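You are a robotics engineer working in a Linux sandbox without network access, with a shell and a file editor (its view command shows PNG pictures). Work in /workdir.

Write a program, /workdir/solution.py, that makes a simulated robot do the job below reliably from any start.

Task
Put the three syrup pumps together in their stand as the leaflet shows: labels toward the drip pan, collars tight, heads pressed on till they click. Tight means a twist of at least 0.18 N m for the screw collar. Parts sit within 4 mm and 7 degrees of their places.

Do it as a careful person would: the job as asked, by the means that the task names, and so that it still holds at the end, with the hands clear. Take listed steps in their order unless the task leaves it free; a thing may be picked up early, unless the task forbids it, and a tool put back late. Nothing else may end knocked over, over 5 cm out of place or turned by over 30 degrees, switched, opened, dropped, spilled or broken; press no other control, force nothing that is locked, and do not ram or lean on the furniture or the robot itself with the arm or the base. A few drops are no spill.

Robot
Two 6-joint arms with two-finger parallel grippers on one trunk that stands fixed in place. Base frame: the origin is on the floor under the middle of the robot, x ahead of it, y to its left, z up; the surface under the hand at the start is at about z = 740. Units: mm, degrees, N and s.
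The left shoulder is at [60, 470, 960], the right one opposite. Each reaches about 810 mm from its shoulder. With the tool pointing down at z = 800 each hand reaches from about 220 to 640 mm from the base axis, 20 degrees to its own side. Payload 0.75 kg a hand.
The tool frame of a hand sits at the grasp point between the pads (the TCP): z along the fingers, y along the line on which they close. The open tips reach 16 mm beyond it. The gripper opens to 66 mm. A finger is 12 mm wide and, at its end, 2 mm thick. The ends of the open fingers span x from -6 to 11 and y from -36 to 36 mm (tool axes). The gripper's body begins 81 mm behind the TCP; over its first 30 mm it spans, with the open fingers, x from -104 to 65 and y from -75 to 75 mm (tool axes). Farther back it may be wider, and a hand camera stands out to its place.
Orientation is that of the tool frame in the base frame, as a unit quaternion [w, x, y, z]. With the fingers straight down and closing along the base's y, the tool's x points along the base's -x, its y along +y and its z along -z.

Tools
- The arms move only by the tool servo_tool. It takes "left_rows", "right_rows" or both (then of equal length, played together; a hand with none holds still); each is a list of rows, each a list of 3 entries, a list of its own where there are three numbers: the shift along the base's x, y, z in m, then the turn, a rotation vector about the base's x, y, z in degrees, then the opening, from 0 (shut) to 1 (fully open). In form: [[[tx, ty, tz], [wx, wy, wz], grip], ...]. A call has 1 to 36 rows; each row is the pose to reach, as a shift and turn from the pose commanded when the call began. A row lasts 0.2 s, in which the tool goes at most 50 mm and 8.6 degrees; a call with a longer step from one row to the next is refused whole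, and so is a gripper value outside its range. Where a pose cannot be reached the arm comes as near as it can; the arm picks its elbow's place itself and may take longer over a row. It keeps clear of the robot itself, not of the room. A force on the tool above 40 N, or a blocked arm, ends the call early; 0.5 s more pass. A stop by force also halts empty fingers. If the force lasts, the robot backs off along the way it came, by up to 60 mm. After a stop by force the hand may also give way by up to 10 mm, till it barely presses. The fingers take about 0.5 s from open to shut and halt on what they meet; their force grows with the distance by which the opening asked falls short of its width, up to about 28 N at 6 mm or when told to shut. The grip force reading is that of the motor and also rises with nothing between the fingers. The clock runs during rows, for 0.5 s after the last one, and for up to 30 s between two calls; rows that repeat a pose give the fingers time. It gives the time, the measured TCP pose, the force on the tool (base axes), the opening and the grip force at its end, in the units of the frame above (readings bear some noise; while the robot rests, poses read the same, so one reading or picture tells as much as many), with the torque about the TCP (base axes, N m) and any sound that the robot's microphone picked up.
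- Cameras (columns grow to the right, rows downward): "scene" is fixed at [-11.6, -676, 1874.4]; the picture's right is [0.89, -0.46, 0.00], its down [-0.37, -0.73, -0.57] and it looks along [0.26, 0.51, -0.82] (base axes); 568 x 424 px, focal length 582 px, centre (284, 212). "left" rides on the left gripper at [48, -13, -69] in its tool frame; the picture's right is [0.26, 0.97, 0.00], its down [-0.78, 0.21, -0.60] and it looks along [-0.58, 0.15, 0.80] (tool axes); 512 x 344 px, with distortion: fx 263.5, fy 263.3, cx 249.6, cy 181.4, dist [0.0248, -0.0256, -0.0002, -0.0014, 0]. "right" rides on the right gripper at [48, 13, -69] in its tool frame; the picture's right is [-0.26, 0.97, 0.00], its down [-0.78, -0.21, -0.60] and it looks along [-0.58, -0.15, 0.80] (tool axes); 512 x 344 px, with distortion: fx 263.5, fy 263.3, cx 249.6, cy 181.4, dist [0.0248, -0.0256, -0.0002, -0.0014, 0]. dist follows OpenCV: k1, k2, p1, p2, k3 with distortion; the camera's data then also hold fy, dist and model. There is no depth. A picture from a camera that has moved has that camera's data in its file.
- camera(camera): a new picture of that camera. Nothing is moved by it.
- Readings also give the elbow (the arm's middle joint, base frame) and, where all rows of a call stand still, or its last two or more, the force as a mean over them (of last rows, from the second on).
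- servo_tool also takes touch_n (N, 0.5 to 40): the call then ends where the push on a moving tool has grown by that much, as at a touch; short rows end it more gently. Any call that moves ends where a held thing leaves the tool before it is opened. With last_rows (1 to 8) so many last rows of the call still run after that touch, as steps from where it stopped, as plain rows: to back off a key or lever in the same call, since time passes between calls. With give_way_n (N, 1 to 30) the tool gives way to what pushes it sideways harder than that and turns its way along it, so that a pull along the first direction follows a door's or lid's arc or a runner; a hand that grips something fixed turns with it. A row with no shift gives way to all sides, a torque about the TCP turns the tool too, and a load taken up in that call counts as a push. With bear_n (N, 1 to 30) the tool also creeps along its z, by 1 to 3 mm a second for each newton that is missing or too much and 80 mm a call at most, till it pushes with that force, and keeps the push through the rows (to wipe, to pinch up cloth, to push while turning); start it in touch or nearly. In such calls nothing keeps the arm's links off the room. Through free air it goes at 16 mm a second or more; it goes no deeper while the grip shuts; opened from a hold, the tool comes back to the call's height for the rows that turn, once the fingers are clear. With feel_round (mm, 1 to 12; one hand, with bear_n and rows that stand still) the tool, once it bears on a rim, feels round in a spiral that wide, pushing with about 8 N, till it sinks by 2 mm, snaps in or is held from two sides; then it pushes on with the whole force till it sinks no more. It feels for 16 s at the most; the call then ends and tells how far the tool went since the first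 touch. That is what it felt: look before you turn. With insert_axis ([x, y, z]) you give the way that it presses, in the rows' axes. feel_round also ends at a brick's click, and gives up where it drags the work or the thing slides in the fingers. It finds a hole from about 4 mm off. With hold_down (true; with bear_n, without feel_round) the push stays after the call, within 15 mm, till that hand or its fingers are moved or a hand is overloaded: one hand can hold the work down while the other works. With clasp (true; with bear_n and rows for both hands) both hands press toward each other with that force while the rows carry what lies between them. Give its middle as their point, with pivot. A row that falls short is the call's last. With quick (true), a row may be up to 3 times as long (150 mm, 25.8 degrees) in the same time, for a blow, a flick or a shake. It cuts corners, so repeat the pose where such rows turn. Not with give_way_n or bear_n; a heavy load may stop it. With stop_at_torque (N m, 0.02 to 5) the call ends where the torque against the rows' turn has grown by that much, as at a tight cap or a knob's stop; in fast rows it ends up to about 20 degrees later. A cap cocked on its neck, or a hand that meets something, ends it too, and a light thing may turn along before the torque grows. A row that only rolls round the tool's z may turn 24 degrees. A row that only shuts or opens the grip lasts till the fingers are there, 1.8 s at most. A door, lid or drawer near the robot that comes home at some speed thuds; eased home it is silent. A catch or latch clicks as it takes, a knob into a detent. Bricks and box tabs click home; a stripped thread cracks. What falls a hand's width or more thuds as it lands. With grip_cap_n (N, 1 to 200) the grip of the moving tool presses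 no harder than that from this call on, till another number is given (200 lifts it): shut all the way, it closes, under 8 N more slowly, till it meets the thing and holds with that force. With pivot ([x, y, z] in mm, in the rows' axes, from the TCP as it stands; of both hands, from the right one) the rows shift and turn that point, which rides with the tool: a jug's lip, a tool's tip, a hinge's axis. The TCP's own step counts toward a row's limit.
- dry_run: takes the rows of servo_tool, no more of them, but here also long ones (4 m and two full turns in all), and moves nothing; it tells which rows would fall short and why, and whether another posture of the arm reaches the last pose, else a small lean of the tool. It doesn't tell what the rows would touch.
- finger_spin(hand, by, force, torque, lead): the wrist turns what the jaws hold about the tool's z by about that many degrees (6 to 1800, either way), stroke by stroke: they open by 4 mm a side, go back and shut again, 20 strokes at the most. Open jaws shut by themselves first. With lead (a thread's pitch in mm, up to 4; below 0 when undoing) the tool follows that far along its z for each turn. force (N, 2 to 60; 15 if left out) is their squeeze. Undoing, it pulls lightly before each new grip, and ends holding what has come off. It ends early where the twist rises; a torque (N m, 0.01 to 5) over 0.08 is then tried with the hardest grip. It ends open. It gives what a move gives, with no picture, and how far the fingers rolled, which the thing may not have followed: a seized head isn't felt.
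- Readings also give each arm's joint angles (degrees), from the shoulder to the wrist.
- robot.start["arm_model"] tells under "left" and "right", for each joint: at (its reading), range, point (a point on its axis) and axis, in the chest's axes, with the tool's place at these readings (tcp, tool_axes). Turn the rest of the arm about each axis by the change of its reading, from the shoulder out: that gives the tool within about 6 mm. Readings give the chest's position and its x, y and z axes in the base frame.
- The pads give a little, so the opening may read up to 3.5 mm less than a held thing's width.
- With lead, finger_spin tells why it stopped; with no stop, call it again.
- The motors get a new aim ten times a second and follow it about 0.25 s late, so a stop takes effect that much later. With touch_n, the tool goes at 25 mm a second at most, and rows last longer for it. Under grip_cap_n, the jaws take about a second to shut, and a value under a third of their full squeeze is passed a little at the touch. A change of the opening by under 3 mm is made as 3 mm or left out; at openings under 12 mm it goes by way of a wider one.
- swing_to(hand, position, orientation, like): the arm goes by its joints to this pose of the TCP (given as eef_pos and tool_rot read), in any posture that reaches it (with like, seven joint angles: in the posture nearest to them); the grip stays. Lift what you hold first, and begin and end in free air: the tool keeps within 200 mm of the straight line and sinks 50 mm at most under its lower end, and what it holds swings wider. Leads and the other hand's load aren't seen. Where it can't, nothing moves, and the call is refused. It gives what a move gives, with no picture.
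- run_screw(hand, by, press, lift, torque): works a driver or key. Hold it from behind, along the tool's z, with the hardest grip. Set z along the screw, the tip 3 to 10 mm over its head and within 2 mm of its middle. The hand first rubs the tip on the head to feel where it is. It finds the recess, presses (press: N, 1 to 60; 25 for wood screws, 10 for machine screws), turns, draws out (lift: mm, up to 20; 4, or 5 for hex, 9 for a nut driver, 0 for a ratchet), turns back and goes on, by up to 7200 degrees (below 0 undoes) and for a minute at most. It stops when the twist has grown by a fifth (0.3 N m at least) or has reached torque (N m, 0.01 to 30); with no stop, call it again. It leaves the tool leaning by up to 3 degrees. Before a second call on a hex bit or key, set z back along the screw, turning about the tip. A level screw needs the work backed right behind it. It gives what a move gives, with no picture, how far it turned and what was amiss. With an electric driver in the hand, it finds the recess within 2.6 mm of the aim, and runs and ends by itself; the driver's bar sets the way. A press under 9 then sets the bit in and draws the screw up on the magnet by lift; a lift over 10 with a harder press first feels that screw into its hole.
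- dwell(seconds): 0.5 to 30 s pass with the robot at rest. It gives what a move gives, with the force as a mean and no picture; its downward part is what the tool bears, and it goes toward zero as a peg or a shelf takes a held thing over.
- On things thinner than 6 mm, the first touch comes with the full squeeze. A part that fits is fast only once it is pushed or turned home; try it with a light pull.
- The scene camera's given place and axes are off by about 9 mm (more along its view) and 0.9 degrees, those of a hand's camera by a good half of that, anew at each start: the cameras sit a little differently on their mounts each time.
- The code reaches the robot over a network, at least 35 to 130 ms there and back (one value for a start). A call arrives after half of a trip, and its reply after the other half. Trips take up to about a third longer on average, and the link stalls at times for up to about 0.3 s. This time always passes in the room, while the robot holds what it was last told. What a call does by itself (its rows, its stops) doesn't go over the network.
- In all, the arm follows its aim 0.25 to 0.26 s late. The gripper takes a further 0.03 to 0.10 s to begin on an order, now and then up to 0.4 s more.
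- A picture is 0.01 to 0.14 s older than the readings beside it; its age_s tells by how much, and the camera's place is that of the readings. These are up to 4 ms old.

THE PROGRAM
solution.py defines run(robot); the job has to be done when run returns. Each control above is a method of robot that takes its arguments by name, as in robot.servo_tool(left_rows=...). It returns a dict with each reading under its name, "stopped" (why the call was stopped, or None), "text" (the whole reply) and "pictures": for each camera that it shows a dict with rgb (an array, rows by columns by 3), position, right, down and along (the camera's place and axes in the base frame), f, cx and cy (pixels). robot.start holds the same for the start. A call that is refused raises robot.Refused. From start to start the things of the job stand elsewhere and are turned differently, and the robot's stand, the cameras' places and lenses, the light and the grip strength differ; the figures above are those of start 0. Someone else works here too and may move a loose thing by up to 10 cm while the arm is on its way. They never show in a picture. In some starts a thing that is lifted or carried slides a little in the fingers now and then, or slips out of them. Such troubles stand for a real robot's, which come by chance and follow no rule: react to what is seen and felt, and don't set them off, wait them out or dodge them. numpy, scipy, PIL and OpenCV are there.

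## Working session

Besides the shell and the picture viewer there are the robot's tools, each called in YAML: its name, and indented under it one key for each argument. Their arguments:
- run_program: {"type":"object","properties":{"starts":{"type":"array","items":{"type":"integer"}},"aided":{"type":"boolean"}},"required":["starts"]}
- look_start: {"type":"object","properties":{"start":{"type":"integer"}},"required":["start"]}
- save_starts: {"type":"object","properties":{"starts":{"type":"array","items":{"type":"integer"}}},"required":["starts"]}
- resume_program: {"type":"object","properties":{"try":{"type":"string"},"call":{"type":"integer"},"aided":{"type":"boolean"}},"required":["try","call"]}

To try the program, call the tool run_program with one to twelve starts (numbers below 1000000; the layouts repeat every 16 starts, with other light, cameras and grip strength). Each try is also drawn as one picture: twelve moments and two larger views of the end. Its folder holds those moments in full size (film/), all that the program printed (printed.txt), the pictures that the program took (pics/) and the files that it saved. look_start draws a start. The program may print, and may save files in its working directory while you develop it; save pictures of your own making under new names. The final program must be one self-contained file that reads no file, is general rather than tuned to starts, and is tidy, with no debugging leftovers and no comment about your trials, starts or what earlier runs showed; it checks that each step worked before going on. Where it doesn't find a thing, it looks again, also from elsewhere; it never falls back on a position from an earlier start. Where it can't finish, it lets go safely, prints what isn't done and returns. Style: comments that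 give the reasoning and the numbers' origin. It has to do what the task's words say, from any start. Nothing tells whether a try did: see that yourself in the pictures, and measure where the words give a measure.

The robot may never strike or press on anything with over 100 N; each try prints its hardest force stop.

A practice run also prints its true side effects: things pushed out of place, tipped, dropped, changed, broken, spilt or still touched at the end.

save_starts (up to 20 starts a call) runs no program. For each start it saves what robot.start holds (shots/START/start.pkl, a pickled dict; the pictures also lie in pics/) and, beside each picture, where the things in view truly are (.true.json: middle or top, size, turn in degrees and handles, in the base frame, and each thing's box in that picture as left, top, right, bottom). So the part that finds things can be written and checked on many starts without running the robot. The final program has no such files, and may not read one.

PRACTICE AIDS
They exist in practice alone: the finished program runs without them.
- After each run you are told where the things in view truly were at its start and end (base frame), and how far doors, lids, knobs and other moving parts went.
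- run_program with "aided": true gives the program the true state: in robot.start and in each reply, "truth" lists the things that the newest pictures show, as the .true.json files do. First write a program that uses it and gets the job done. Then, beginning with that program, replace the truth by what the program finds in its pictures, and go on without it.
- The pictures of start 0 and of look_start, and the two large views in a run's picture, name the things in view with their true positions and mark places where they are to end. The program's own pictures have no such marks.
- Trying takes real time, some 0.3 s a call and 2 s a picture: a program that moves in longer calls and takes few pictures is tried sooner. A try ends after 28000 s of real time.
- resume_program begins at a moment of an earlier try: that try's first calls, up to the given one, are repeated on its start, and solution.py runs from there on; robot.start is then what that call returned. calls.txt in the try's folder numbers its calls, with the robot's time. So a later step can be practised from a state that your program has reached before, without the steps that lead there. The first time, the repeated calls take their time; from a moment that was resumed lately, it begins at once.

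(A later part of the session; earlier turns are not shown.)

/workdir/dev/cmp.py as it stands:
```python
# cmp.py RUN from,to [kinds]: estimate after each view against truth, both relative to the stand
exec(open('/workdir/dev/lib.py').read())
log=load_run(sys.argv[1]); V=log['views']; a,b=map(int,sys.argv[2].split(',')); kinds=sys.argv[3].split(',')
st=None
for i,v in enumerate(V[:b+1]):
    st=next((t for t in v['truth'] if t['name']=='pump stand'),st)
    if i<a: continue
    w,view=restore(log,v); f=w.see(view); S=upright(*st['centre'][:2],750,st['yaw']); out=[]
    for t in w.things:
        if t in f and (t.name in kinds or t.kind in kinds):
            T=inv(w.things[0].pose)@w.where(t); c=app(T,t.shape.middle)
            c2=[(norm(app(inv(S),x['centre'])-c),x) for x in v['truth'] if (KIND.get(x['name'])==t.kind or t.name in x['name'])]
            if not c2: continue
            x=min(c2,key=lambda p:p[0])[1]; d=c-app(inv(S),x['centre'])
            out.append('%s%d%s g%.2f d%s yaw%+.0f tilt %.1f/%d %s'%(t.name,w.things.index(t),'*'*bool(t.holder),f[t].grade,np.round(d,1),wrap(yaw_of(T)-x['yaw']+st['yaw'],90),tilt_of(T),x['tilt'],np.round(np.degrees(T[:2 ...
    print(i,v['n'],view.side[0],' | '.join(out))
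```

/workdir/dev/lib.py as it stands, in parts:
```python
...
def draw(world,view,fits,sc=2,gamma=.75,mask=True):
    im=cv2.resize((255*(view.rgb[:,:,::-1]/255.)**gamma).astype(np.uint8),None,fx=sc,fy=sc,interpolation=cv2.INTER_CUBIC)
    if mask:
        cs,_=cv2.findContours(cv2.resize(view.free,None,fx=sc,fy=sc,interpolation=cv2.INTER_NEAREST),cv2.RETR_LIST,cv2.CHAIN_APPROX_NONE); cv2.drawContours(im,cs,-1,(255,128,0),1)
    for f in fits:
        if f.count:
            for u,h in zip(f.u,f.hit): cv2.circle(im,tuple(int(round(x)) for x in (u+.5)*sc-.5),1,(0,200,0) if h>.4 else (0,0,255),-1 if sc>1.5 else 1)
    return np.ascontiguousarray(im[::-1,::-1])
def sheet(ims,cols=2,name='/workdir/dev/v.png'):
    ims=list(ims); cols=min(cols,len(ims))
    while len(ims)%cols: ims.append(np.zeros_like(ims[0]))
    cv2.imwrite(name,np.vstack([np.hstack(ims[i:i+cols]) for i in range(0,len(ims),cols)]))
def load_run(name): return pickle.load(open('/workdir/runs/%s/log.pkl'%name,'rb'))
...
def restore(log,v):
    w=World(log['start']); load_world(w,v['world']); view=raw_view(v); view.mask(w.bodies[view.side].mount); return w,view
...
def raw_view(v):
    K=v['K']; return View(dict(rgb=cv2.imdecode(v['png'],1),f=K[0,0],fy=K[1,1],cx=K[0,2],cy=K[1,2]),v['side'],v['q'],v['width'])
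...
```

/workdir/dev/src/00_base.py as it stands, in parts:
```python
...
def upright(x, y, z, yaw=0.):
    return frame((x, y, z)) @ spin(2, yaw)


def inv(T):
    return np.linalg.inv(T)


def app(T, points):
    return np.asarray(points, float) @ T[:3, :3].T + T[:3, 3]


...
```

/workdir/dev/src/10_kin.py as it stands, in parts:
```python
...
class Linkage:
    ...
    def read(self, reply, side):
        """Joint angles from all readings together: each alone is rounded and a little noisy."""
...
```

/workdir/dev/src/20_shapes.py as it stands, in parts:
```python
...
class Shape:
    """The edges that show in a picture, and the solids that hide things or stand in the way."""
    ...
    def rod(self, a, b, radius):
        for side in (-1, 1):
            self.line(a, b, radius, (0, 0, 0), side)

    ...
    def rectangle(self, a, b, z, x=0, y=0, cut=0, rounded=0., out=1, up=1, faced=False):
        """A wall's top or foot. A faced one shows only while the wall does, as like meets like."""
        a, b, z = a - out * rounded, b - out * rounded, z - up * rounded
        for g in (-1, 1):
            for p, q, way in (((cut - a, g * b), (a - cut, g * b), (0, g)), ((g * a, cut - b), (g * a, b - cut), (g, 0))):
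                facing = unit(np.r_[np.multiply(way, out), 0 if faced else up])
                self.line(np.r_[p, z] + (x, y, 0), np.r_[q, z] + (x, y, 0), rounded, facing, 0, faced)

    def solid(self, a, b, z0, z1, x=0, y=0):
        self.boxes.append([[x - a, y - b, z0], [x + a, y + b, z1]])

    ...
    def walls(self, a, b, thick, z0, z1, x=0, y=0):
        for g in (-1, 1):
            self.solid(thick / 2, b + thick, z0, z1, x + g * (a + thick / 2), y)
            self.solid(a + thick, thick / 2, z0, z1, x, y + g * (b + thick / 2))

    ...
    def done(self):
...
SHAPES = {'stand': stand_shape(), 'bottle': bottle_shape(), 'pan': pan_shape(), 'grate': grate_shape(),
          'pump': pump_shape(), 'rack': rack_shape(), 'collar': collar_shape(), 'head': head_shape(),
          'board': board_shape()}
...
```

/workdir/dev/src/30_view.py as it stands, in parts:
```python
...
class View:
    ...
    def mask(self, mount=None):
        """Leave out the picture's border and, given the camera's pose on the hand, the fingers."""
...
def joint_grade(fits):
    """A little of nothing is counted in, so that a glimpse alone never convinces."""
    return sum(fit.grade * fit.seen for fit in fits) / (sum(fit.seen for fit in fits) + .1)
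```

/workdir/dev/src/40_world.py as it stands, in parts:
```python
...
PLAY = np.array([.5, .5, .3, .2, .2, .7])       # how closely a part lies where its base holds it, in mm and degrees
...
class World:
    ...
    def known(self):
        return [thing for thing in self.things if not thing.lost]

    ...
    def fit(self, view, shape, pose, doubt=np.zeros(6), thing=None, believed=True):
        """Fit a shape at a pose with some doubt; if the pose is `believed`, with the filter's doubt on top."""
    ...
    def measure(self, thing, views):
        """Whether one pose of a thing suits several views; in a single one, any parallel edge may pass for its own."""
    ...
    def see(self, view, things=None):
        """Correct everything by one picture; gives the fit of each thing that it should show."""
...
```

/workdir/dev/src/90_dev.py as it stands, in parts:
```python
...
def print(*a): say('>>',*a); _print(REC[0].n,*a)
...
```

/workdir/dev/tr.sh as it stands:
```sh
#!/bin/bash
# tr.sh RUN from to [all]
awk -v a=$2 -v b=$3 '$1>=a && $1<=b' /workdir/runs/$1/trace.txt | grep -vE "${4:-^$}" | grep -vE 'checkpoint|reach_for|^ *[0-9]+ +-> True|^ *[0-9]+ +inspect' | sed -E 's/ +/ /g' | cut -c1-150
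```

View /workdir/dev/v.png

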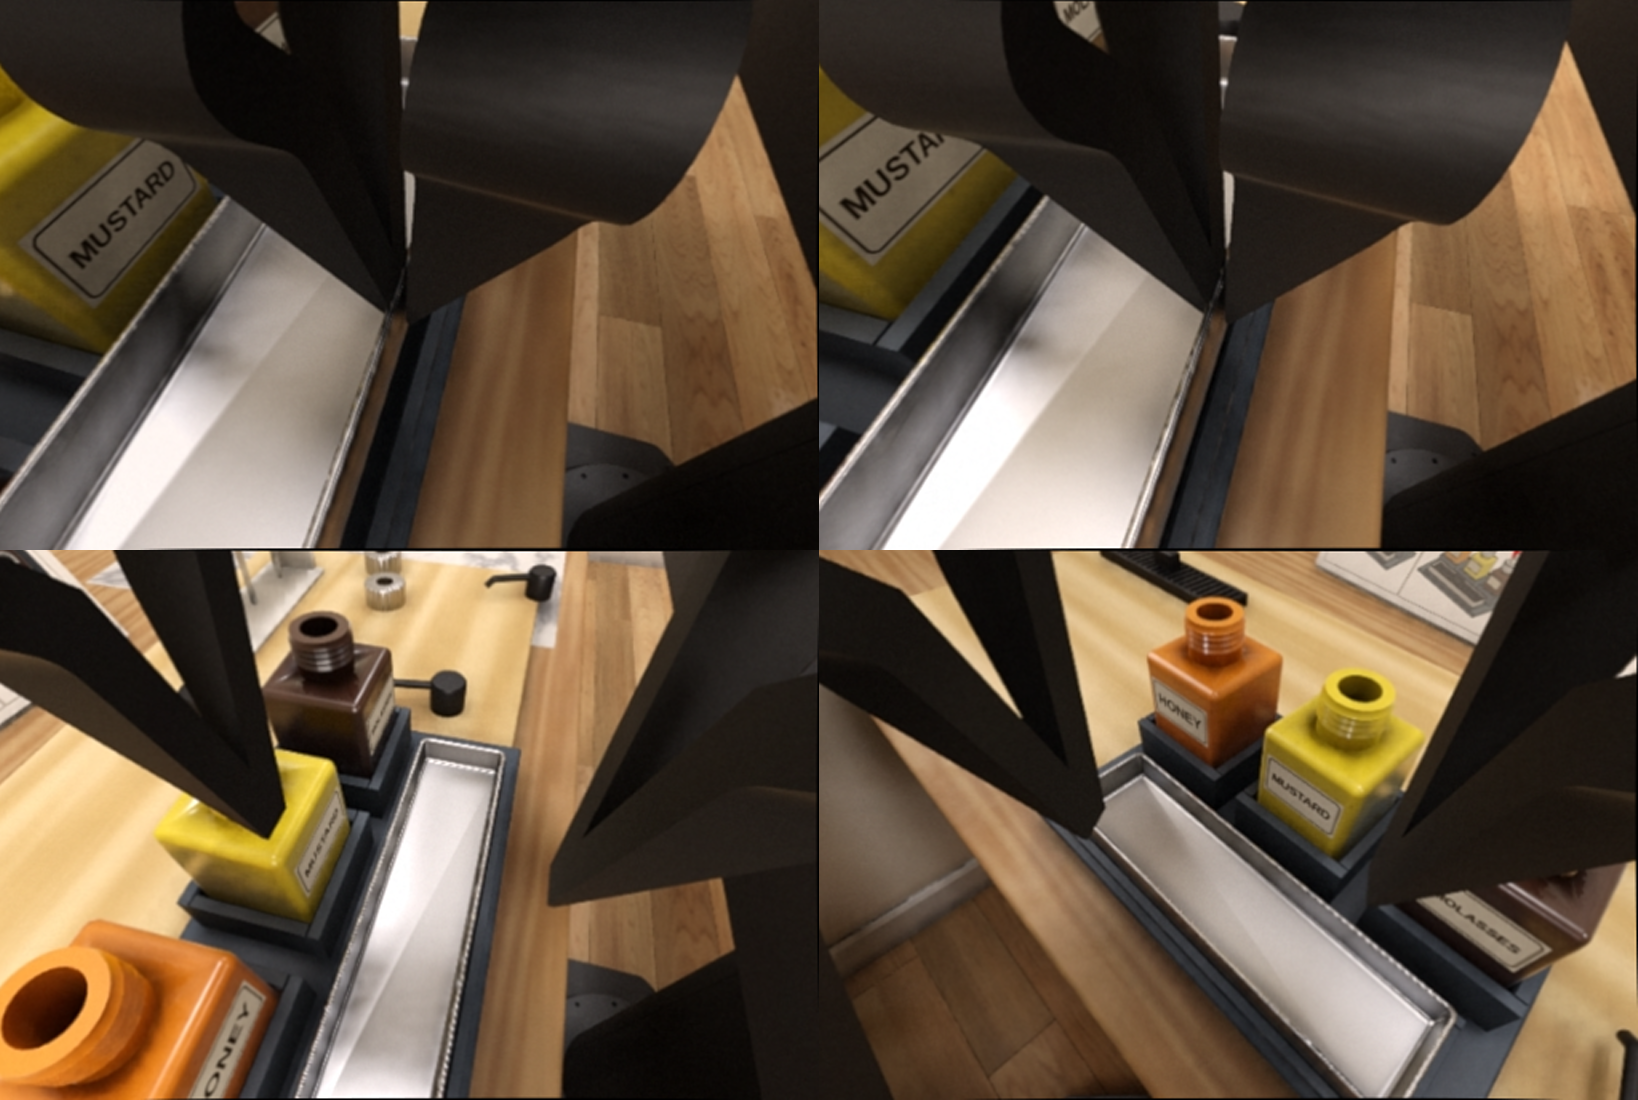

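```bash
cd /workdir/dev; cat > u12.py <<'E'
# pan model benchmark: joint measure on view pairs against the truth
exec(open('/workdir/dev/lib.py').read())
import os
CASES=[]
if os.path.exists('/tmp/pancases.pkl'): CASES=pickle.load(open('/tmp/pancases.pkl','rb'))
else:
  for r in ('028_start6','028_start7','028_start1','028_start0'):
    log=load_run(r); V=log['views']; tr=open('/workdir/runs/%s/trace.txt'%r).read().split('\n')
    for k,l in enumerate(tr):
        if 'measure pan3' in l:
            n=int(l.split()[0]); i=max(j for j,v in enumerate(V) if v['n']<=n)
            p=[t for t in V[i]['truth'] if t['name']=='drip pan']; st=[t for t in V[i]['truth'] if t['name']=='pump stand']
            if p and st: CASES.append((r,i,log['start'],V[i-1],V[i],p[0],st[0]))
  pickle.dump(CASES,open('/tmp/pancases.pkl','wb'))
def bench(shape,verbose=False):
    SHAPES['pan']=shape; E=[]
    for r,i,start,v0,v1,p,st in CASES:
        w,view=restore(dict(start=start),v1); view0=raw_view(v0); view0.mask(w.bodies[view0.side].mount); pan=w.things[3]
        w.see(view,[t for t in w.known() if t is not pan])
        G=[]; jg=joint_grade
        ok=w.measure(pan,[view0,view]); S=upright(*st['centre'][:2],750,st['yaw']); T=inv(w.things[0].pose)@pan.pose
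        fits=[w.fit(v,pan.shape,pan.pose,.7*PLAY,pan,believed=False) for v in (view0,view)]
        c=app(T,(0,0,10)); tc=app(inv(S),p['centre']); flat=p['foot_top_z']==[758,778]
        if flat: E.append(np.r_[c-(0,-36,18),np.degrees(T[:2,2]),joint_grade([f for f in fits if f.count])])
        if verbose: print(r,i,ok,'est',np.round(c-(0,-36,18),1),np.round(np.degrees(T[:2,2]),1),'true',np.round(tc-(0,-36,18),1),p['foot_top_z'],p['tilt'],'g%.2f'%joint_grade([f for f in fits if f.count]))
    E=np.array(E); print(len(E),'mean',E.mean(0),'sd',E.std(0))
def model(fx=93.,fy=22.,fz=3.,kind='rod',foot=True):
    s=Shape(4.,.85)
    s.solid(95,24,0,1.5)
    s.walls(93.2,22.2,1.6,0,19.3)
    if kind=='rod':
        for g in (-1,1):
            s.rod((-90,g*23,19),(90,g*23,19),1); s.rod((g*94,-19,19),(g*94,19,19),1)
    elif kind=='sil':
        s.rectangle(95,24,20,cut=4,rounded=1); s.rectangle(93,22,20,cut=3,rounded=1,out=-1)
    elif kind=='one':
        s.rectangle(94.5,23.3,19.6,cut=4)
    if foot: s.rectangle(95,24,0,cut=4,rounded=1.5,up=-1)
    s.rectangle(fx,fy,fz,cut=4,out=-1,faced=True)
    return s.done()
if __name__=='__main__':
    bench(SHAPES['pan'],True)
    for k in ('rod','sil','one'): print(k); bench(model(kind=k),k=='rod')
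E
time python u12.py
```

```text
028_start6 55 True est [-1.6 -1.2  4.4] [-0.6  1.7] true [0. 0. 0.] [758.0, 778.0] 0 g1.03
028_start6 62 True est [-0.5 -0.3  3. ] [-1.1  0.7] true [1. 0. 0.] [758.0, 778.0] 0 g0.91
028_start6 69 True est [3.9 0.1 3.6] [-1. -1.] true [4. 1. 3.] [758.0, 784.0] 2 g0.99
028_start6 76 True est [-1.2 -0.5  3.6] [-1.2  2.3] true [0. 0. 0.] [758.0, 778.0] 0 g1.01
028_start6 83 True est [ 0.8 -0.   4.2] [-1.5 -1. ] true [2. 1. 3.] [758.0, 784.0] 2 g0.96
028_start6 90 True est [-0.1  0.3  2.8] [-1.4  2. ] true [0.4 1.  0. ] [758.0, 778.0] 0 g0.95
028_start6 97 True est [ 4.7 -0.4  3.8] [-1.3 -1.4] true [4.4 0.9 3. ] [758.0, 784.0] 2 g0.99
028_start6 104 True est [-0.2 -0.9  3.1] [-1.1 -0.1] true [ 0.4 -0.   0. ] [758.0, 778.0] 0 g1.07
028_start6 111 True est [-0.2 -0.1  2.9] [-1.1  0.6] true [0.4 1.  0. ] [758.0, 778.0] 0 g0.90
028_start6 118 True est [3.6 0.1 4.6] [-1.9 -1. ] true [3.4 0.9 3. ] [758.0, 784.0] 2 g0.91
028_start7 75 True est [1.9 1.  2.7] [-2.1  1.1] true [ 3.7 -0.2  3. ] [758.0, 784.0] 2 g1.05
028_start7 99 True est [119.8 -97.6  -8.8] [0.1 0.1] true [118.4 -98.2  -8. ] [750.0, 770.0] 0 g0.98
028_start7 106 True est [-4.9 -1.1  4.7] [-1.1 -4. ] true [-4.3 -0.9  3. ] [758.0, 784.0] 2 g1.01
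028_start7 123 True est [4.8 0.7 7.1] [-4.1 -4.8] true [8.8 0.7 6. ] [764.0, 784.0] 0 g1.01
028_start7 138 True est [118.8 -93.5  -8.7] [0.1 0.1] true [117.6 -93.2  -8. ] [750.0, 770.0] 0 g0.97
028_start7 146 True est [-4.  -1.   5.8] [-1.1 -3.3] true [-3.3  0.1  3. ] [758.0, 784.0] 2 g0.97
028_start1 75 True est [-1.1  5.9  3.5] [ -1.  -12.5] true [0.1 5.6 3. ] [758.0, 785.0] 8 g1.03
028_start0 81 True est [ -53.  -214.5   -8.9] [0.1 0.1] true [ -52.3 -213.    -8. ] [750.0, 770.0] 0 g0.91
028_start0 91 True est [-1.2  4.6  3.4] [-1.6 -6.9] true [0.1 4.  3. ] [758.0, 784.0] 7 g0.92
028_start0 98 True est [0.2 0.2 0.8] [ 1.2 -3.4] true [ 0.3 -0.   0. ] [758.0, 778.0] 0 g1.07
028_start0 105 True est [0.1 0.2 2.9] [0.2 2. ] true [0.2 1.  0. ] [758.0, 778.0] 0 g1.02
8 mean [-0.44 -0.29  2.95 -0.64  0.73  0.99] sd [0.62 0.53 0.95 0.84 1.76 0.06]
rod
028_start6 55 True est [-0.8 -0.3  1.6] [-0.5  0.1] true [0. 0. 0.] [758.0, 778.0] 0 g1.04
028_start6 62 True est [0.2 0.3 1.4] [-0.2 -0.1] true [1. 0. 0.] [758.0, 778.0] 0 g1.04
028_start6 69 True est [3.6 0.4 4.5] [-2.2 -0.3] true [4. 1. 3.] [758.0, 784.0] 2 g1.06
028_start6 76 True est [-0.7 -0.4  1.9] [-0.6  0.6] true [0. 0. 0.] [758.0, 778.0] 0 g1.04
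028_start6 83 True est [1.  0.3 4.3] [-1.9 -0.1] true [2. 1. 3.] [758.0, 784.0] 2 g1.06
028_start6 90 True est [0.5 0.4 1.7] [-0.4  0.3] true [0.4 1.  0. ] [758.0, 778.0] 0 g1.04
028_start6 97 True est [4.6 0.7 4.1] [-1.8 -0.2] true [4.4 0.9 3. ] [758.0, 784.0] 2 g1.06
028_start6 104 True est [ 0.4 -0.4  1.7] [-0.3  0.3] true [ 0.4 -0.   0. ] [758.0, 778.0] 0 g1.05
028_start6 111 True est [0.2 0.2 2.4] [-1.   0.8] true [0.4 1.  0. ] [758.0, 778.0] 0 g1.07
028_start6 118 True est [3.8 0.3 4.8] [-2.1  0.3] true [3.4 0.9 3. ] [758.0, 784.0] 2 g1.06
028_start7 75 True est [3.3 0.1 2.6] [-1.3  0.7] true [ 3.7 -0.2  3. ] [758.0, 784.0] 2 g0.99
028_start7 99 True est [120.1 -98.6  -8.2] [0.1 0.1] true [118.4 -98.2  -8. ] [750.0, 770.0] 0 g0.88
028_start7 106 True est [-3.2 -0.8  3.2] [2.8 3.3] true [-4.3 -0.9  3. ] [758.0, 784.0] 2 g0.93
028_start7 123 True est [ 2.4  2.4 -0.1] [-1.8  0.4] true [8.8 0.7 6. ] [764.0, 784.0] 0 g0.83
028_start7 138 True est [118.4 -94.2  -8.1] [0.1 0.1] true [117.6 -93.2  -8. ] [750.0, 770.0] 0 g0.88
028_start7 146 True est [-2.7 -1.4  5.2] [1.7 1.9] true [-3.3  0.1  3. ] [758.0, 784.0] 2 g1.07
028_start1 75 True est [-0.5  4.5  5.5] [-0.3 -7.9] true [0.1 5.6 3. ] [758.0, 785.0] 8 g0.97
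028_start0 81 True est [ -52.9 -214.6   -7.6] [0.2 0.1] true [ -52.3 -213.    -8. ] [750.0, 770.0] 0 g0.92
028_start0 91 True est [-0.6  4.1  3.5] [ 0.5 -9.2] true [0.1 4.  3. ] [758.0, 784.0] 7 g0.97
028_start0 98 True est [ 0.1  1.  -0. ] [ 0.9 -2.4] true [ 0.3 -0.   0. ] [758.0, 778.0] 0 g1.06
028_start0 105 True est [-0.1  0.3  1. ] [ 0.  -1.2] true [0.2 1.  0. ] [758.0, 778.0] 0 g1.05
8 mean [-0.04  0.14  1.46 -0.26 -0.19  1.05] sd [0.46 0.44 0.67 0.52 0.99 0.01]
sil
8 mean [-0.31  0.15  1.54 -0.65 -2.4   0.91] sd [0.7  0.61 0.99 0.61 3.59 0.07]
one
8 mean [-0.25 -0.    2.04 -0.57 -0.03  0.99] sd [0.42 0.62 1.26 0.71 1.44 0.06]
real	0m43.494s
user	1m19.830s
sys	0m3.442s
```

```bash
cd /workdir/dev; cat > u13.py <<'E'
__name__='x'
exec(open('/workdir/dev/u12.py').read())
def model(fx=93.,fy=22.,fz=3.,rz=19.,foot=True,ry=23.,r=1.):
    s=Shape(4.,.88)
    s.solid(95,24,0,1.5)
    s.walls(93.2,22.2,1.6,0,19.3)
    for g in (-1,1):
        s.rod((-90,g*ry,rz),(90,g*ry,rz),r); s.rod((g*(71+ry),-19,rz),(g*(71+ry),19,rz),r)
    if foot: s.rectangle(95,24,0,cut=4,rounded=1.5,up=-1)
    if fz: s.rectangle(fx,fy,fz,cut=4,out=-1,faced=True)
    return s.done()
for k in eval(sys.argv[1]): print(k,end=' '); bench(model(**k),len(sys.argv)>2)
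E
(python u13.py "[dict(fz=4),dict(fz=5),dict(fz=0),dict(fz=4,foot=False)]" > /tmp/a.txt & python u13.py "[dict(fz=4,rz=19.6),dict(fz=4,rz=19.6,ry=23.3),dict(fz=0,foot=False),dict(fz=4,rz=19.5,r=.7)]"; wait; cat /tmp/a.txt)
```

```text
{'fz': 4, 'rz': 19.6} 8 mean [-0.38  0.17  0.65 -0.35 -0.21  1.02] sd [1.05 0.48 0.89 0.5  1.1  0.01]
{'fz': 4, 'rz': 19.6, 'ry': 23.3} 8 mean [-0.6  -0.13  0.89 -0.48  0.26  0.97] sd [1.19 0.63 1.32 0.62 1.39 0.03]
{'fz': 0, 'foot': False} 8 mean [-0.21  0.38  0.99  0.09 -4.34  0.95] sd [0.95 0.33 1.   0.62 2.94 0.08]
{'fz': 4, 'rz': 19.5, 'r': 0.7} 8 mean [-0.08  0.11  1.14 -0.75 -3.87  0.84] sd [0.45 0.63 0.85 0.39 1.29 0.04]
{'fz': 4} 8 mean [ 0.    0.18  1.19 -0.19 -0.11  1.02] sd [0.49 0.43 0.59 0.45 1.17 0.01]
{'fz': 5} 8 mean [ 0.02  0.34  1.01 -0.34 -0.92  1.  ] sd [0.49 0.48 0.27 0.18 1.67 0.02]
{'fz': 0} 8 mean [-0.18  0.43  1.    0.01 -3.65  0.97] sd [0.85 0.39 1.01 0.63 1.87 0.04]
{'fz': 4, 'foot': False} 8 mean [ 0.    0.14  1.17 -0.19  0.08  1.02] sd [0.47 0.41 0.59 0.38 0.69 0.01]
```

```bash
cd /workdir/dev; (python u13.py "[dict(fz=4.5,rz=19.6,r=1.25),dict(fz=4.5,rz=19.3,r=1.25,ry=22.8)]" > /tmp/a.txt & python u13.py "[dict(fz=4.5,rz=19.4)]" v; wait; cat /tmp/a.txt)
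python - <<'E'
exec(open('/workdir/dev/lib.py').read())
log=load_run('028_start6'); V=log['views']
ims=[]
for i in (49,50):
    w,view=restore(log,V[i]); ims.append(draw(w,view,[],1.6,gamma=1,mask=False))
log=load_run('028_start7'); V=log['views']
for i in (122,123):
    w,view=restore(log,V[i]); ims.append(draw(w,view,[],1.6,gamma=1,mask=False))
sheet(ims)
E
```

```text
{'fz': 4.5, 'rz': 19.4} 028_start6 55 True est [-0.8 -0.3  1. ] [-0.4  0.5] true [0. 0. 0.] [758.0, 778.0] 0 g1.01
028_start6 62 True est [0.3 0.3 0.9] [-0.2  0.3] true [1. 0. 0.] [758.0, 778.0] 0 g1.02
028_start6 69 True est [3.7 0.3 4.2] [-2.1  0.9] true [4. 1. 3.] [758.0, 784.0] 2 g1.03
028_start6 76 True est [-0.7 -0.1  1.1] [-0.7 -0.8] true [0. 0. 0.] [758.0, 778.0] 0 g0.99
028_start6 83 True est [1.  0.3 3.8] [-1.9  0.7] true [2. 1. 3.] [758.0, 784.0] 2 g1.02
028_start6 90 True est [0.5 0.3 1.2] [-0.4  0.7] true [0.4 1.  0. ] [758.0, 778.0] 0 g1.02
028_start6 97 True est [4.5 0.5 4. ] [-2.1  0.6] true [4.4 0.9 3. ] [758.0, 784.0] 2 g1.03
028_start6 104 True est [ 0.4 -0.4  1.2] [-0.3  1. ] true [ 0.4 -0.   0. ] [758.0, 778.0] 0 g1.01
028_start6 111 True est [0.5 0.4 0.9] [-0.2  0.4] true [0.4 1.  0. ] [758.0, 778.0] 0 g1.02
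028_start6 118 True est [1.7 0.4 4. ] [-3.5  0.2] true [3.4 0.9 3. ] [758.0, 784.0] 2 g1.03
028_start7 75 True est [2.5 0.2 2.3] [-1.4  0. ] true [ 3.7 -0.2  3. ] [758.0, 784.0] 2 g0.98
028_start7 99 True est [119.5 -98.5  -8.3] [0.1 0.1] true [118.4 -98.2  -8. ] [750.0, 770.0] 0 g0.88
028_start7 106 True est [-2.8 -1.3  4.2] [2.  2.9] true [-4.3 -0.9  3. ] [758.0, 784.0] 2 g0.94
028_start7 123 True est [ 1.5  3.5 -0.3] [ -5.2 -13.2] true [8.8 0.7 6. ] [764.0, 784.0] 0 g0.77
028_start7 138 True est [118.5 -94.   -8.3] [0.2 0.1] true [117.6 -93.2  -8. ] [750.0, 770.0] 0 g0.89
028_start7 146 True est [-2.6 -1.6  5.3] [1.5 2.6] true [-3.3  0.1  3. ] [758.0, 784.0] 2 g1.00
028_start1 75 True est [-0.7  4.7  4.5] [-0.2 -8. ] true [0.1 5.6 3. ] [758.0, 785.0] 8 g0.94
028_start0 81 True est [ -52.7 -214.6   -7.9] [0.1 0.1] true [ -52.3 -213.    -8. ] [750.0, 770.0] 0 g0.89
028_start0 91 True est [1.8 4.1 3.2] [ 1.5 -9.7] true [0.1 4.  3. ] [758.0, 784.0] 7 g0.90
028_start0 98 True est [ 0.   1.  -0.7] [ 0.8 -2.4] true [ 0.3 -0.   0. ] [758.0, 778.0] 0 g1.01
028_start0 105 True est [-0.2  0.3  0.4] [-0.  -0.7] true [0.2 1.  0. ] [758.0, 778.0] 0 g1.01
8 mean [ 0.01  0.19  0.74 -0.18 -0.12  1.01] sd [0.48 0.44 0.6  0.43 1.05 0.01]
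{'fz': 4.5, 'rz': 19.6, 'r': 1.25} 8 mean [ 0.08  0.16  0.61 -0.09  0.22  1.01] sd [0.5  0.47 0.64 0.43 1.13 0.01]
{'fz': 4.5, 'rz': 19.3, 'r': 1.25, 'ry': 22.8} 8 mean [ 0.13  0.18  1.03 -0.12 -0.62  0.98] sd [0.54 0.45 0.51 0.34 1.53 0.03]
```

View /workdir/dev/v.png

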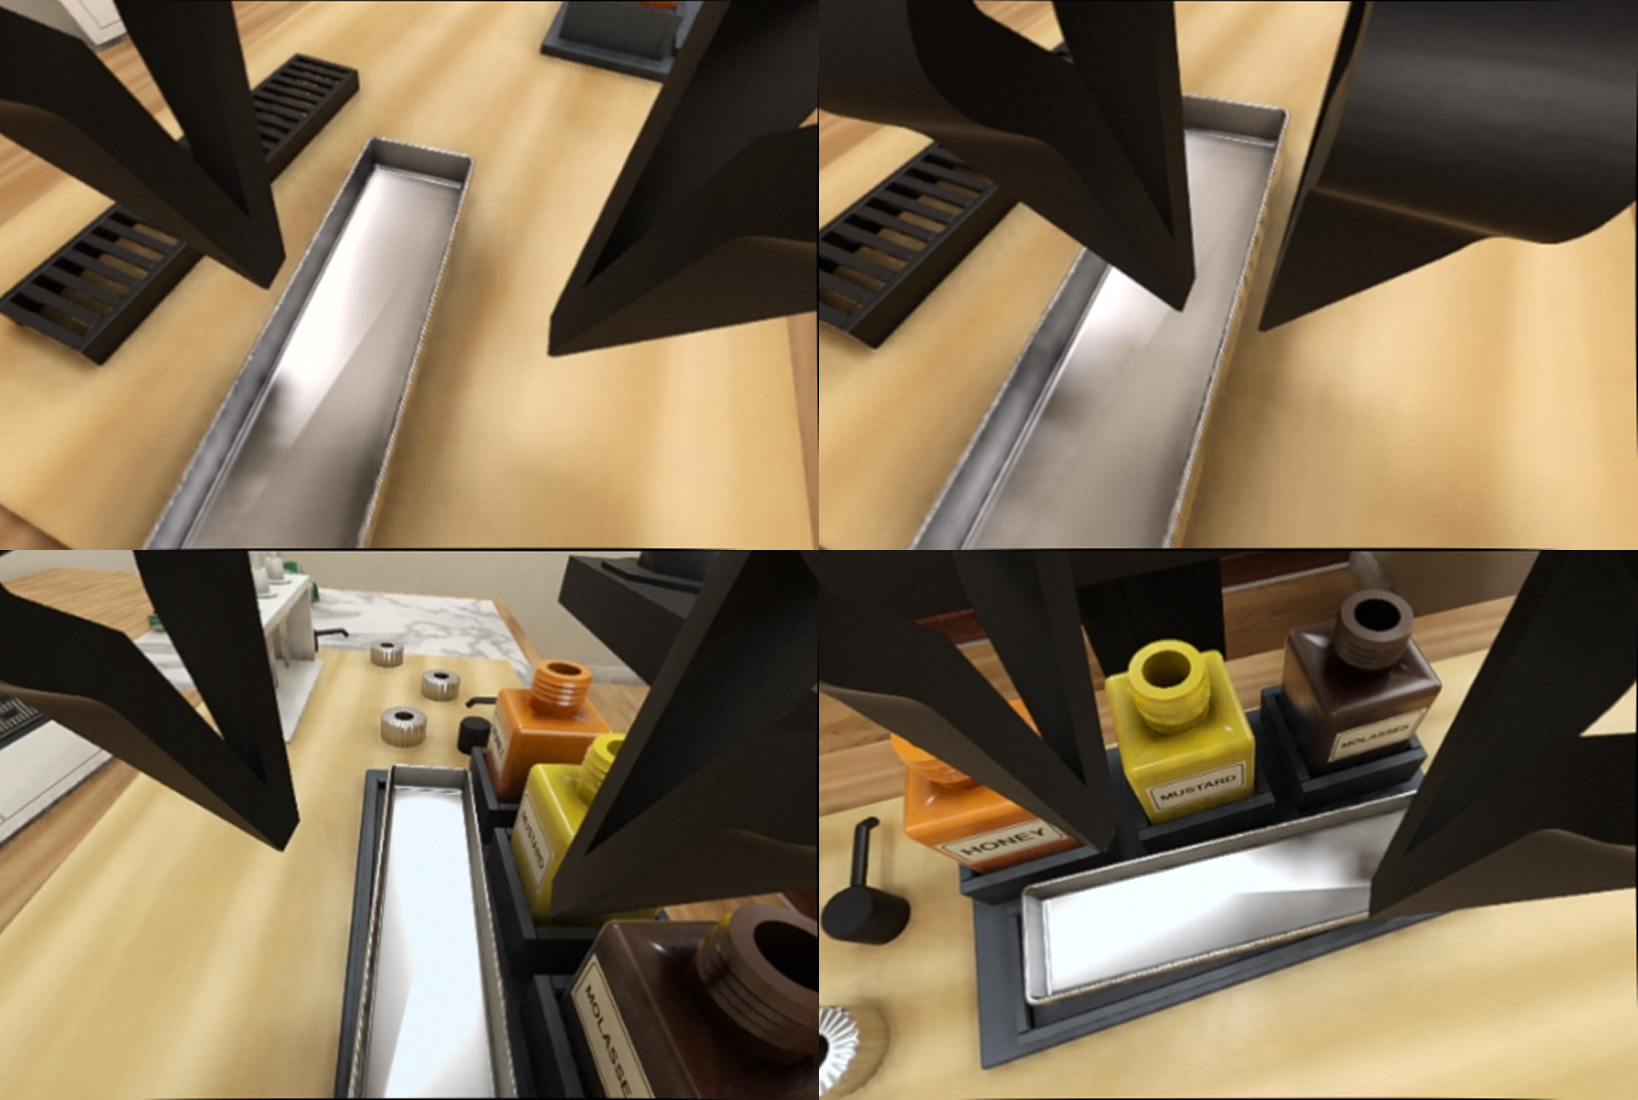

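```bash
cd /workdir/dev; ./tr.sh 028_start7 0 2000 'settle' | sed -n '/fit \[pan/,$p' | awk '{printf "%s | ", $0} NR%4==0{print ""}' | sed 's/height pan3 ->/h/g' | head -40; python cmp.py 028_start7 68,90 pan
```

```text
 225 fit [pan3] stand0 [<0 -36 8 y0 t0> <0 -36 8 y180 t0>] |  225 plan pan3 -> [4.85 left 15 1] |  225 take left pan3 15 |  228 see 69 l pan3:1.16 | 
 230 see 70 l pan3:1.15 |  236 see 71 l pan3*:0.94 grat4:1.05 |  236 insert left stand0 <0 -36 8 y180 t0> |  239 see 72 l stan0:0.96 pan3*:1.08 | 
 241 see 73 l stan0:0.96 pan3*:1.13 |  244 h 1.37 |  245 h 1.75 |  246 h 1.39 | 
 247 h 1.39 |  248 h 2.86 |  249 h 1.39 |  249 let_go left stand0 <0 -36 8 y180 t0> | 
 254 see 74 l stan0:0.96 hone5:1.14 must6:1.14 mola7:1.17 |  256 see 75 l stan0:0.91 hone5:1.12 must6:1.08 mola7:0.99 |  256 measure pan3 [1.07] True [-0.8 2.2 2.7 2.3 -1.2 -0.1]  |  256 sits pan3 [2.4 2.69 2.56 0.07] False  | 
 256 plan pan3 -> [3.41 left 15 1] |  256 take left pan3 15 |  258 see 76 l stan0:1.02 pan3:1.07 hone5:1.14 mola7:1.16 |  260 see 77 l stan0:1.01 pan3:1.13 | 
 266 see 78 l pan3*:1.06 mola7:1.16 |  266 insert left stand0 <0 -36 8 y180 t0> |  268 see 79 l stan0:0.98 pan3*:1.13 |  270 see 80 l stan0:0.97 pan3*:1.08 | 
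 277 h 9.77 |  279 h 9.13 |  281 see 81 l stan0:0.96 pan3*:1.05 |  283 h 6.75 | 
 288 h 7.03 |  290 see 82 l stan0:0.96 pan3*:0.95 |  296 h 6.16 |  300 h 6.04 | 
 302 see 83 l stan0:0.96 pan3*:1.12 |  307 h 9.04 |  314 h 6.55 |  316 see 84 l stan0:0.97 pan3*:1.12 | 
 320 h 7.56 |  327 h 7.54 |  327 >> trying again: the pan does not go in |  327 withdraw | 
 332 see 85 l pan3*:0.97 |  336 see 86 r  |  336 measure stand0 [0.69 0.69] False [0. 0. 0. 0. 0. 0.] firm |  339 see 87 r  | 
 339 measure stand0 [0.77 0.77] True [ 0.5 0. -0. -0.1 0.1 0. ] firm |  339 insert left stand0 <0 -36 8 y180 t0> |  342 see 88 l stan0:1.01 pan3*:1.05 |  344 see 89 l stan0:0.91 pan3*:1.09 | 
 349 h 4.39 |  356 h 4.62 |  358 see 90 l stan0:0.92 pan3*:0.95 |  364 h 5.91 | 
 370 h 5.89 |  372 see 91 l stan0:0.98 pan3*:1.07 |  379 h 7.76 |  381 h 5.39 | 
 383 see 92 l stan0:0.99 pan3*:1.03 |  390 h 6.01 |  393 h 5.81 |  395 see 93 l stan0:0.99 pan3*:1.01 | 
 402 h 6.37 |  409 h 5.89 |  409 >> trying again: the pan does not go in |  409 withdraw | 
 413 see 94 l pan3*:0.48? |  417 see 95 r  |  417 measure stand0 [0.7 0.71] False [0. 0. 0. 0. 0. 0.] firm |  420 see 96 r  | 
 420 measure stand0 [0.8 0.8] True [ 0.7 0.3 -0.2 -0. 0. -0.3] firm |  420 put_aside left |  420 put_down left <494 108 749 y-59 t0> |  423 see 97 l stan0:0.88 pan3*:0.79 grat4:1.13 | 
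 425 let_go left |  430 see 98 l stan0:1.04 |  432 see 99 l  |  432 measure pan3 [0.95 1.02] True [-3.4 10.8 -1.8 0.4 0.6 -1. ] firm | 
 432 plan pan3 -> [3.45 left 15 1] |  432 take left pan3 15 |  434 see 100 l stan0:1.04 pan3:1.04 grat4:1.10 |  436 see 101 l stan0:0.83 pan3:0.98 grat4:1.09 | 
 442 see 102 l stan0:1.01 pan3*:1.08 grat4:1.13 |  442 insert left stand0 <0 -36 8 y180 t0> |  444 see 103 l stan0:1.00 pan3*:1.13 mola7:1.13 |  446 see 104 l stan0:0.97 pan3*:1.05 | 
 449 h 2.93 |  450 h 3.21 |  451 h 3.02 |  452 h 3.11 | 
 453 h 3.43 |  454 h 2.90 |  454 let_go left stand0 <0 -36 8 y180 t0> |  459 see 105 l stan0:1.02 must6:1.11 mola7:1.11 | 
 461 see 106 l stan0:1.00 hone5:0.86 must6:1.12 mola7:1.08 coll15:0.93 |  461 measure pan3 [1.] True [ 0.5 -4.7 4.6 1. 4.2 -0.4]  |  461 sits pan3 [4.69 4.65 4.29 0.42] False  |  461 plan pan3 -> [3.84 left 15 1] | 
 461 take left pan3 15 |  464 see 107 l stan0:0.95 pan3:1.11 hone5:1.05 |  466 see 108 l stan0:1.03 pan3:1.08 |  473 see 109 l stan0:0.93 pan3*:1.11 | 
 473 insert left stand0 <0 -36 8 y180 t0> |  475 see 110 l stan0:1.01 pan3*:1.10 |  477 see 111 l stan0:0.94 pan3*:1.09 |  483 h 5.03 | 
 489 h 3.88 |  491 see 112 l stan0:0.92 pan3*:1.12 |  496 h 4.33 |  499 h 8.44 | 
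 501 see 113 l stan0:0.92 pan3*:1.09 |  508 h 6.90 |  514 h 4.66 |  516 see 114 l stan0:0.93 pan3*:1.09 | 
 521 h 6.95 |  525 h 8.74 |  527 see 115 l stan0:0.92 pan3*:0.97 |  529 h 4.51 | 
 533 h 8.72 |  533 >> trying again: the pan does not go in |  533 withdraw |  538 see 116 l pan3*:0.96 | 
 542 see 117 r  |  542 measure stand0 [0.68 0.69] False [0. 0. 0. 0. 0. 0.] firm |  545 see 118 r  |  545 measure stand0 [0.79 0.79] True [ 0.5 0. -0.1 -0.1 0.1 -0.1] firm | 
 545 insert left stand0 <0 -36 8 y180 t0> |  548 see 119 l stan0:1.06 pan3*:1.09 |  550 see 120 l stan0:0.85 pan3*:1.11 |  555 h 4.19 | 
 557 h 3.93 |  559 see 121 l stan0:0.98 pan3*:1.02 |  566 h 2.78 |  567 h 3.34 | 
 568 h 2.61 |  569 h 2.14 |  570 h 2.11 |  571 h 1.60 | 
 571 let_go left stand0 <0 -36 8 y180 t0> |  576 see 122 l stan0:1.02 must6:1.15 mola7:1.10 |  578 see 123 l stan0:1.02 hone5:0.92 must6:1.14 mola7:1.09 coll15:1.05 |  578 measure pan3 [0.93 1.01] True [-1.7 5.6 7.6 3.8 4.9 -3.7]  | 
 578 sits pan3 [5.81 7.56 6.25 3.67] False  |  578 plan pan3 -> [3.62 left 15 1] |  578 take left pan3 15 |  581 see 124 l stan0:0.97 pan3:1.02 hone5:1.00 mola7:1.14 | 
 583 see 125 l stan0:1.04 pan3:1.07 mola7:1.13 |  589 see 126 l pan3*:1.04 mola7:1.13 |  589 insert left stand0 <0 -36 8 y180 t0> |  591 see 127 l stan0:1.00 pan3*:1.14 | 
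 593 see 128 l stan0:0.96 pan3*:1.13 |  600 h 8.72 |  604 h 8.00 |  606 see 129 l stan0:0.83 pan3*:1.07 | 
 613 h 6.29 |  620 h 6.18 |  622 see 130 l stan0:0.92 pan3*:1.01 |  629 h 9.72 | 
68 225 l 
69 228 l pan3 g1.16 d[ 7.3  0.5 -4.7] yaw-0 tilt 0.7/0 [ 0.7 -0.1]
70 230 l pan3 g1.15 d[ 7.2  0.6 -4.1] yaw-0 tilt 1.0/0 [ 0.9 -0.4]
71 236 l pan3* g0.94 d[ 6.6  0.3 -5.5] yaw+2 tilt 2.8/0 [-1.5 -2.4]
72 239 l pan3* g1.08 d[-5.7  2.3 -4.6] yaw+2 tilt 2.5/4 [ 2.2 -1. ]
73 241 l pan3* g1.13 d[-5.6  2.4 -4.5] yaw+1 tilt 0.6/4 [ 0.5 -0.3]
74 254 l pan3 g1.11 d[-2.9  1.  -3.5] yaw-0 tilt 0.2/2 [-0.2  0.1]
75 256 l pan3 g1.00 d[-2.   0.  -3.3] yaw-0 tilt 0.4/2 [-0.   0.4]
76 258 l pan3 g1.07 d[-1.8  0.9 -0.1] yaw-1 tilt 3.6/2 [-3.5  0.3]
77 260 l pan3 g1.13 d[-1.8  0.8  0.1] yaw-1 tilt 3.7/2 [-3.7  0.3]
78 266 l pan3* g1.06 d[-0.3  1.  -0.6] yaw-1 tilt 3.9/2 [-3.9  0.2]
79 268 l pan3* g1.13 d[-2.2  0.5  1.6] yaw-1 tilt 1.3/2 [-1.2 -0.4]
80 270 l pan3* g1.08 d[-4.2  0.5  1. ] yaw-2 tilt 1.7/3 [-1.7 -0.4]
81 281 l pan3* g1.05 d[-7.1 -0.7  3.2] yaw-1 tilt 1.3/1 [0.2 1.3]
82 290 l pan3* g0.95 d[-7.2 -0.1  3.5] yaw-1 tilt 0.3/3 [ 0.2 -0.2]
83 302 l pan3* g1.10 d[-8.8  0.4 -0.2] yaw+1 tilt 3.2/3 [-3.2  0.2]
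84 316 l pan3* g1.12 d[-5.8  0.5 -0.5] yaw-2 tilt 7.4/3 [-6.5  3.5]
85 332 l pan3* g0.91 d[ 3.9 -8.  -8. ] yaw+9 tilt 38.6/42 [ 32.4 -15.1]
86 336 r 
87 339 r 
88 342 l pan3* g1.05 d[-12.6   1.4  -0.1] yaw+4 tilt 2.3/8 [-2.1 -1. ]
89 344 l pan3* g1.09 d[-11.9   1.5   0. ] yaw+4 tilt 0.4/6 [0.4 0. ]
90 358 l pan3* g0.91 d[-11.5   1.9   1. ] yaw+3 tilt 6.4/2 [3.3 5.5]
```

```bash
cd /workdir/dev; ./tr.sh 028_start0 0 700 'settle|see' | sed -n '/fit \[mola/,$p' | awk '{printf "%s | ", $0} NR%4==0{print ""}' | sed -E 's/height [a-z]+[0-9]+ ->/h/g' | head -60
```

```text
 125 fit [molasses7] stand0 [<78 30 8 y0 t0>] |  125 find_label molasses7 |  127 plan molasses7 -> [0.07 left 184 0] |  127 take left molasses7 184 | 
 137 insert left stand0 <78 30 8 y0 t0> |  143 h 24.60 |  146 h 24.25 |  150 h 23.73 | 
 153 h 22.81 |  157 h 21.55 |  159 h 23.02 |  163 h 22.22 | 
 168 h 20.94 |  169 h 20.77 |  176 h 22.20 |  180 h 24.07 | 
 180 >> trying again: the molasses does not go in |  180 withdraw |  188 measure stand0 [0.93 0.91] True [ 0.2 -1.2 -0.2 -0.2 -0.1 0.1] firm |  188 insert left stand0 <78 30 8 y0 t0> | 
 200 h 30.01 |  204 h 28.44 |  210 h 27.81 |  215 h 27.30 | 
 219 h 26.74 |  222 h 27.25 |  228 h 26.02 |  232 h 26.13 | 
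 241 h 25.96 |  243 h 25.40 |  243 >> trying again: the molasses does not go in |  243 withdraw | 
 251 measure stand0 [0.92 0.92] True [ 0.3 -0.7 -0.4 0.1 0. -0. ] firm |  251 put_aside left |  251 put_down left <329 434 748 y-120 t0> |  256 let_go left | 
 263 measure molasses7 [0.24 0.48] False [0. 0. 0. 0. 0. 0.]  |  265 measure molasses7 [0.25 0.45] False [0. 0. 0. 0. 0. 0.]  |  265 -> False |  280 discover [molasses7] [6] [[131.1 228.09] [543.04 640.02]] [740.00 750.00] | 
 280 find molasses 1.00<293 418 744 y12 t0> 1.00<293 418 744 y102 t0> 0.57<211 402 765 y1 t86> 0.55<289 448 760 y12 t78> 0.53<288 447 763 y11 t77> |  280 find_label molasses7 |  282 plan molasses7 -> [0.14 left 138 0] |  282 take left molasses7 138 | 
 292 insert left stand0 <78 30 8 y0 t0> |  303 h 18.80 |  304 h 10.10 |  305 h -0.31 | 
 305 let_go left stand0 <78 30 8 y0 t0> |  312 measure molasses7 [0.91 0.93] True [-1.3 -1.2 -0.2 -0.7 1. -0.7]  |  312 find_label molasses7 |  312 sits molasses7 [1.79 0.2 1.2 0.68] True [ 6.06 -4.12 -4.03 -2.48] | 
 312 -> molasses7 |  312 fit [pan3] stand0 [<0 -36 8 y0 t0> <0 -36 8 y180 t0>] |  312 plan pan3 -> [inf left 0 0] |  312 >> trying again: the pan is out of reach | 
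 312 withdraw |  320 measure stand0 [0.87 0.87] True [ 0.1 0.1 -0.3 0. -0.1 0.1] firm |  320 plan pan3 -> [inf left 0 0] |  320 >> trying again: the pan is out of reach | 
 320 withdraw |  327 measure stand0 [0.9 0.9] True [-0.1 -0.6 -0.2 -0. 0.1 0.1] firm |  331 measure pan3 [1.05] True [ 3. 1.3 8.8 3.1 -5.3 0.6] firm |  331 plan pan3 -> [2.24 left 35 0] | 
 331 take left pan3 35 |  343 insert left stand0 <0 -36 8 y0 t0> |  353 h 3.61 |  355 h 3.73 | 
 363 h 3.38 |  365 h 3.36 |  374 h 3.62 |  377 h 3.24 | 
 382 h 3.08 |  383 h 3.36 |  384 h 3.25 |  385 h 3.16 | 
 386 h 3.45 |  387 h 2.91 |  387 let_go left stand0 <0 -36 8 y0 t0> |  394 measure pan3 [0.94 0.92] True [ 0.8 -6. 3.6 -6.7 1.9 -1.4]  | 
 394 sits pan3 [6.07 3.6 6.93 1.4 ] False  |  394 plan pan3 -> [4.24 left 35 0] |  394 take left pan3 35 |  406 insert left stand0 <0 -36 8 y0 t0> | 
 417 h 1.79 |  418 h 1.68 |  419 h 1.74 |  420 h 1.76 | 
 421 h 1.86 |  422 h 1.75 |  422 let_go left stand0 <0 -36 8 y0 t0> |  429 measure pan3 [1.06] True [-0. -0.8 0.8 -3.4 -1.1 0.5]  | 
 429 sits pan3 [0.79 0.79 3.61 0.51] False  |  429 plan pan3 -> [3.19 left 35 0] |  429 take left pan3 35 |  440 insert left stand0 <0 -36 8 y0 t0> | 
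 448 h 0.64 |  449 h 0.94 |  450 h 0.97 |  451 h 0.73 | 
 452 h 0.81 |  453 h 0.43 |  453 let_go left stand0 <0 -36 8 y0 t0> |  460 measure pan3 [1.07] True [ 0.4 -0.6 0.3 2. -1.4 0.6]  | 
 460 sits pan3 [0.84 0.28 2.4 0.54] True  |  460 -> pan3 |  460 fit [grate4] pan3 [<0 0 1 y0 t0> <0 0 1 y180 t0>] |  460 plan grate4 -> [0.70 left 21 1] | 
 460 take left grate4 21 |  473 insert left pan3 <0 0 1 y180 t0> |  479 h 19.00 |  481 h 18.92 | 
 487 h 18.52 |  489 h 18.33 |  494 h 10.33 |  495 h 2.52 | 
 495 let_go left pan3 <0 0 1 y180 t0> |  502 measure grate4 [0.87 0.86] True [-3.3 0.6 1.1 -2. 1.5 0. ]  |  502 sits grate4 [3.4 1.15 2.52 0.05] False  |  502 plan grate4 -> [0.73 left 21 1] | 
 502 take left grate4 21 |  516 insert left pan3 <0 0 1 y180 t0> |  522 h 18.87 |  524 h 18.59 | 
 528 h 19.25 |  530 h 18.49 |  535 h 10.93 |  536 h 3.51 | 
 538 h 19.28 |  542 h 14.62 |  543 h 10.48 |  546 h 18.63 | 
 551 h 19.25 |  553 h 12.55 |  554 h 3.55 |  554 >> trying again: the grate does not go in | 
 554 withdraw |  560 measure stand0 [0.51 0.6 ] False [0. 0. 0. 0. 0. 0.] firm |  562 measure stand0 [0.61 0.62] False [0. 0. 0. 0. 0. 0.] firm |  562 -> False | 
 562 >> the stand has been moved |  576 discover [stand0] [6] [[ 74.99 -194.25] [653.45 384.2 ]] [740.00 750.00] |  576 find stand 0.58<553 247 743 y40 t3> 0.57<574 267 750 y39 t6> 0.55<588 280 748 y40 t3> 0.53<575 265 748 y39 t7> 0.51<569 263 738 y40 t1> |  591 discover [stand0] [6] [[ 14.99 -254.25] [713.45 444.2 ]] [740.00 750.00] | 
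 591 find stand 0.45<206 365 738 y145 t8> 0.44<430 91 741 y179 t2> 0.42<400 93 742 y0 t1> 0.35<460 129 747 y89 t3> 0.35<464 127 737 y89 t3> |  616 !! ['heard: thud'] stopped in row 13 (left hand): the held thing left the tool; the commanded pose is now the measured one |  616 >> trying again: stopped in row 13 (left hand): the held thing left the tool; the commanded pose is now the measured one |  616 withdraw | 
 635 discover [stand0] [6] [[ 74.99 -194.25] [653.45 384.2 ]] [740.00 750.00] |  635 find stand 0.35<254 127 735 y-91 t2> 0.32<255 53 736 y-94 t5> 0.28<263 132 744 y-100 t2> |  650 discover [stand0] [6] [[ 14.99 -254.25] [713.45 444.2 ]] [740.00 750.00] |  650 find stand 0.43<292 91 750 y177 t5> 0.39<301 93 741 y177 t3> 0.35<263 56 736 y-89 t4> 0.29<291 113 735 y152 t6> | 
```

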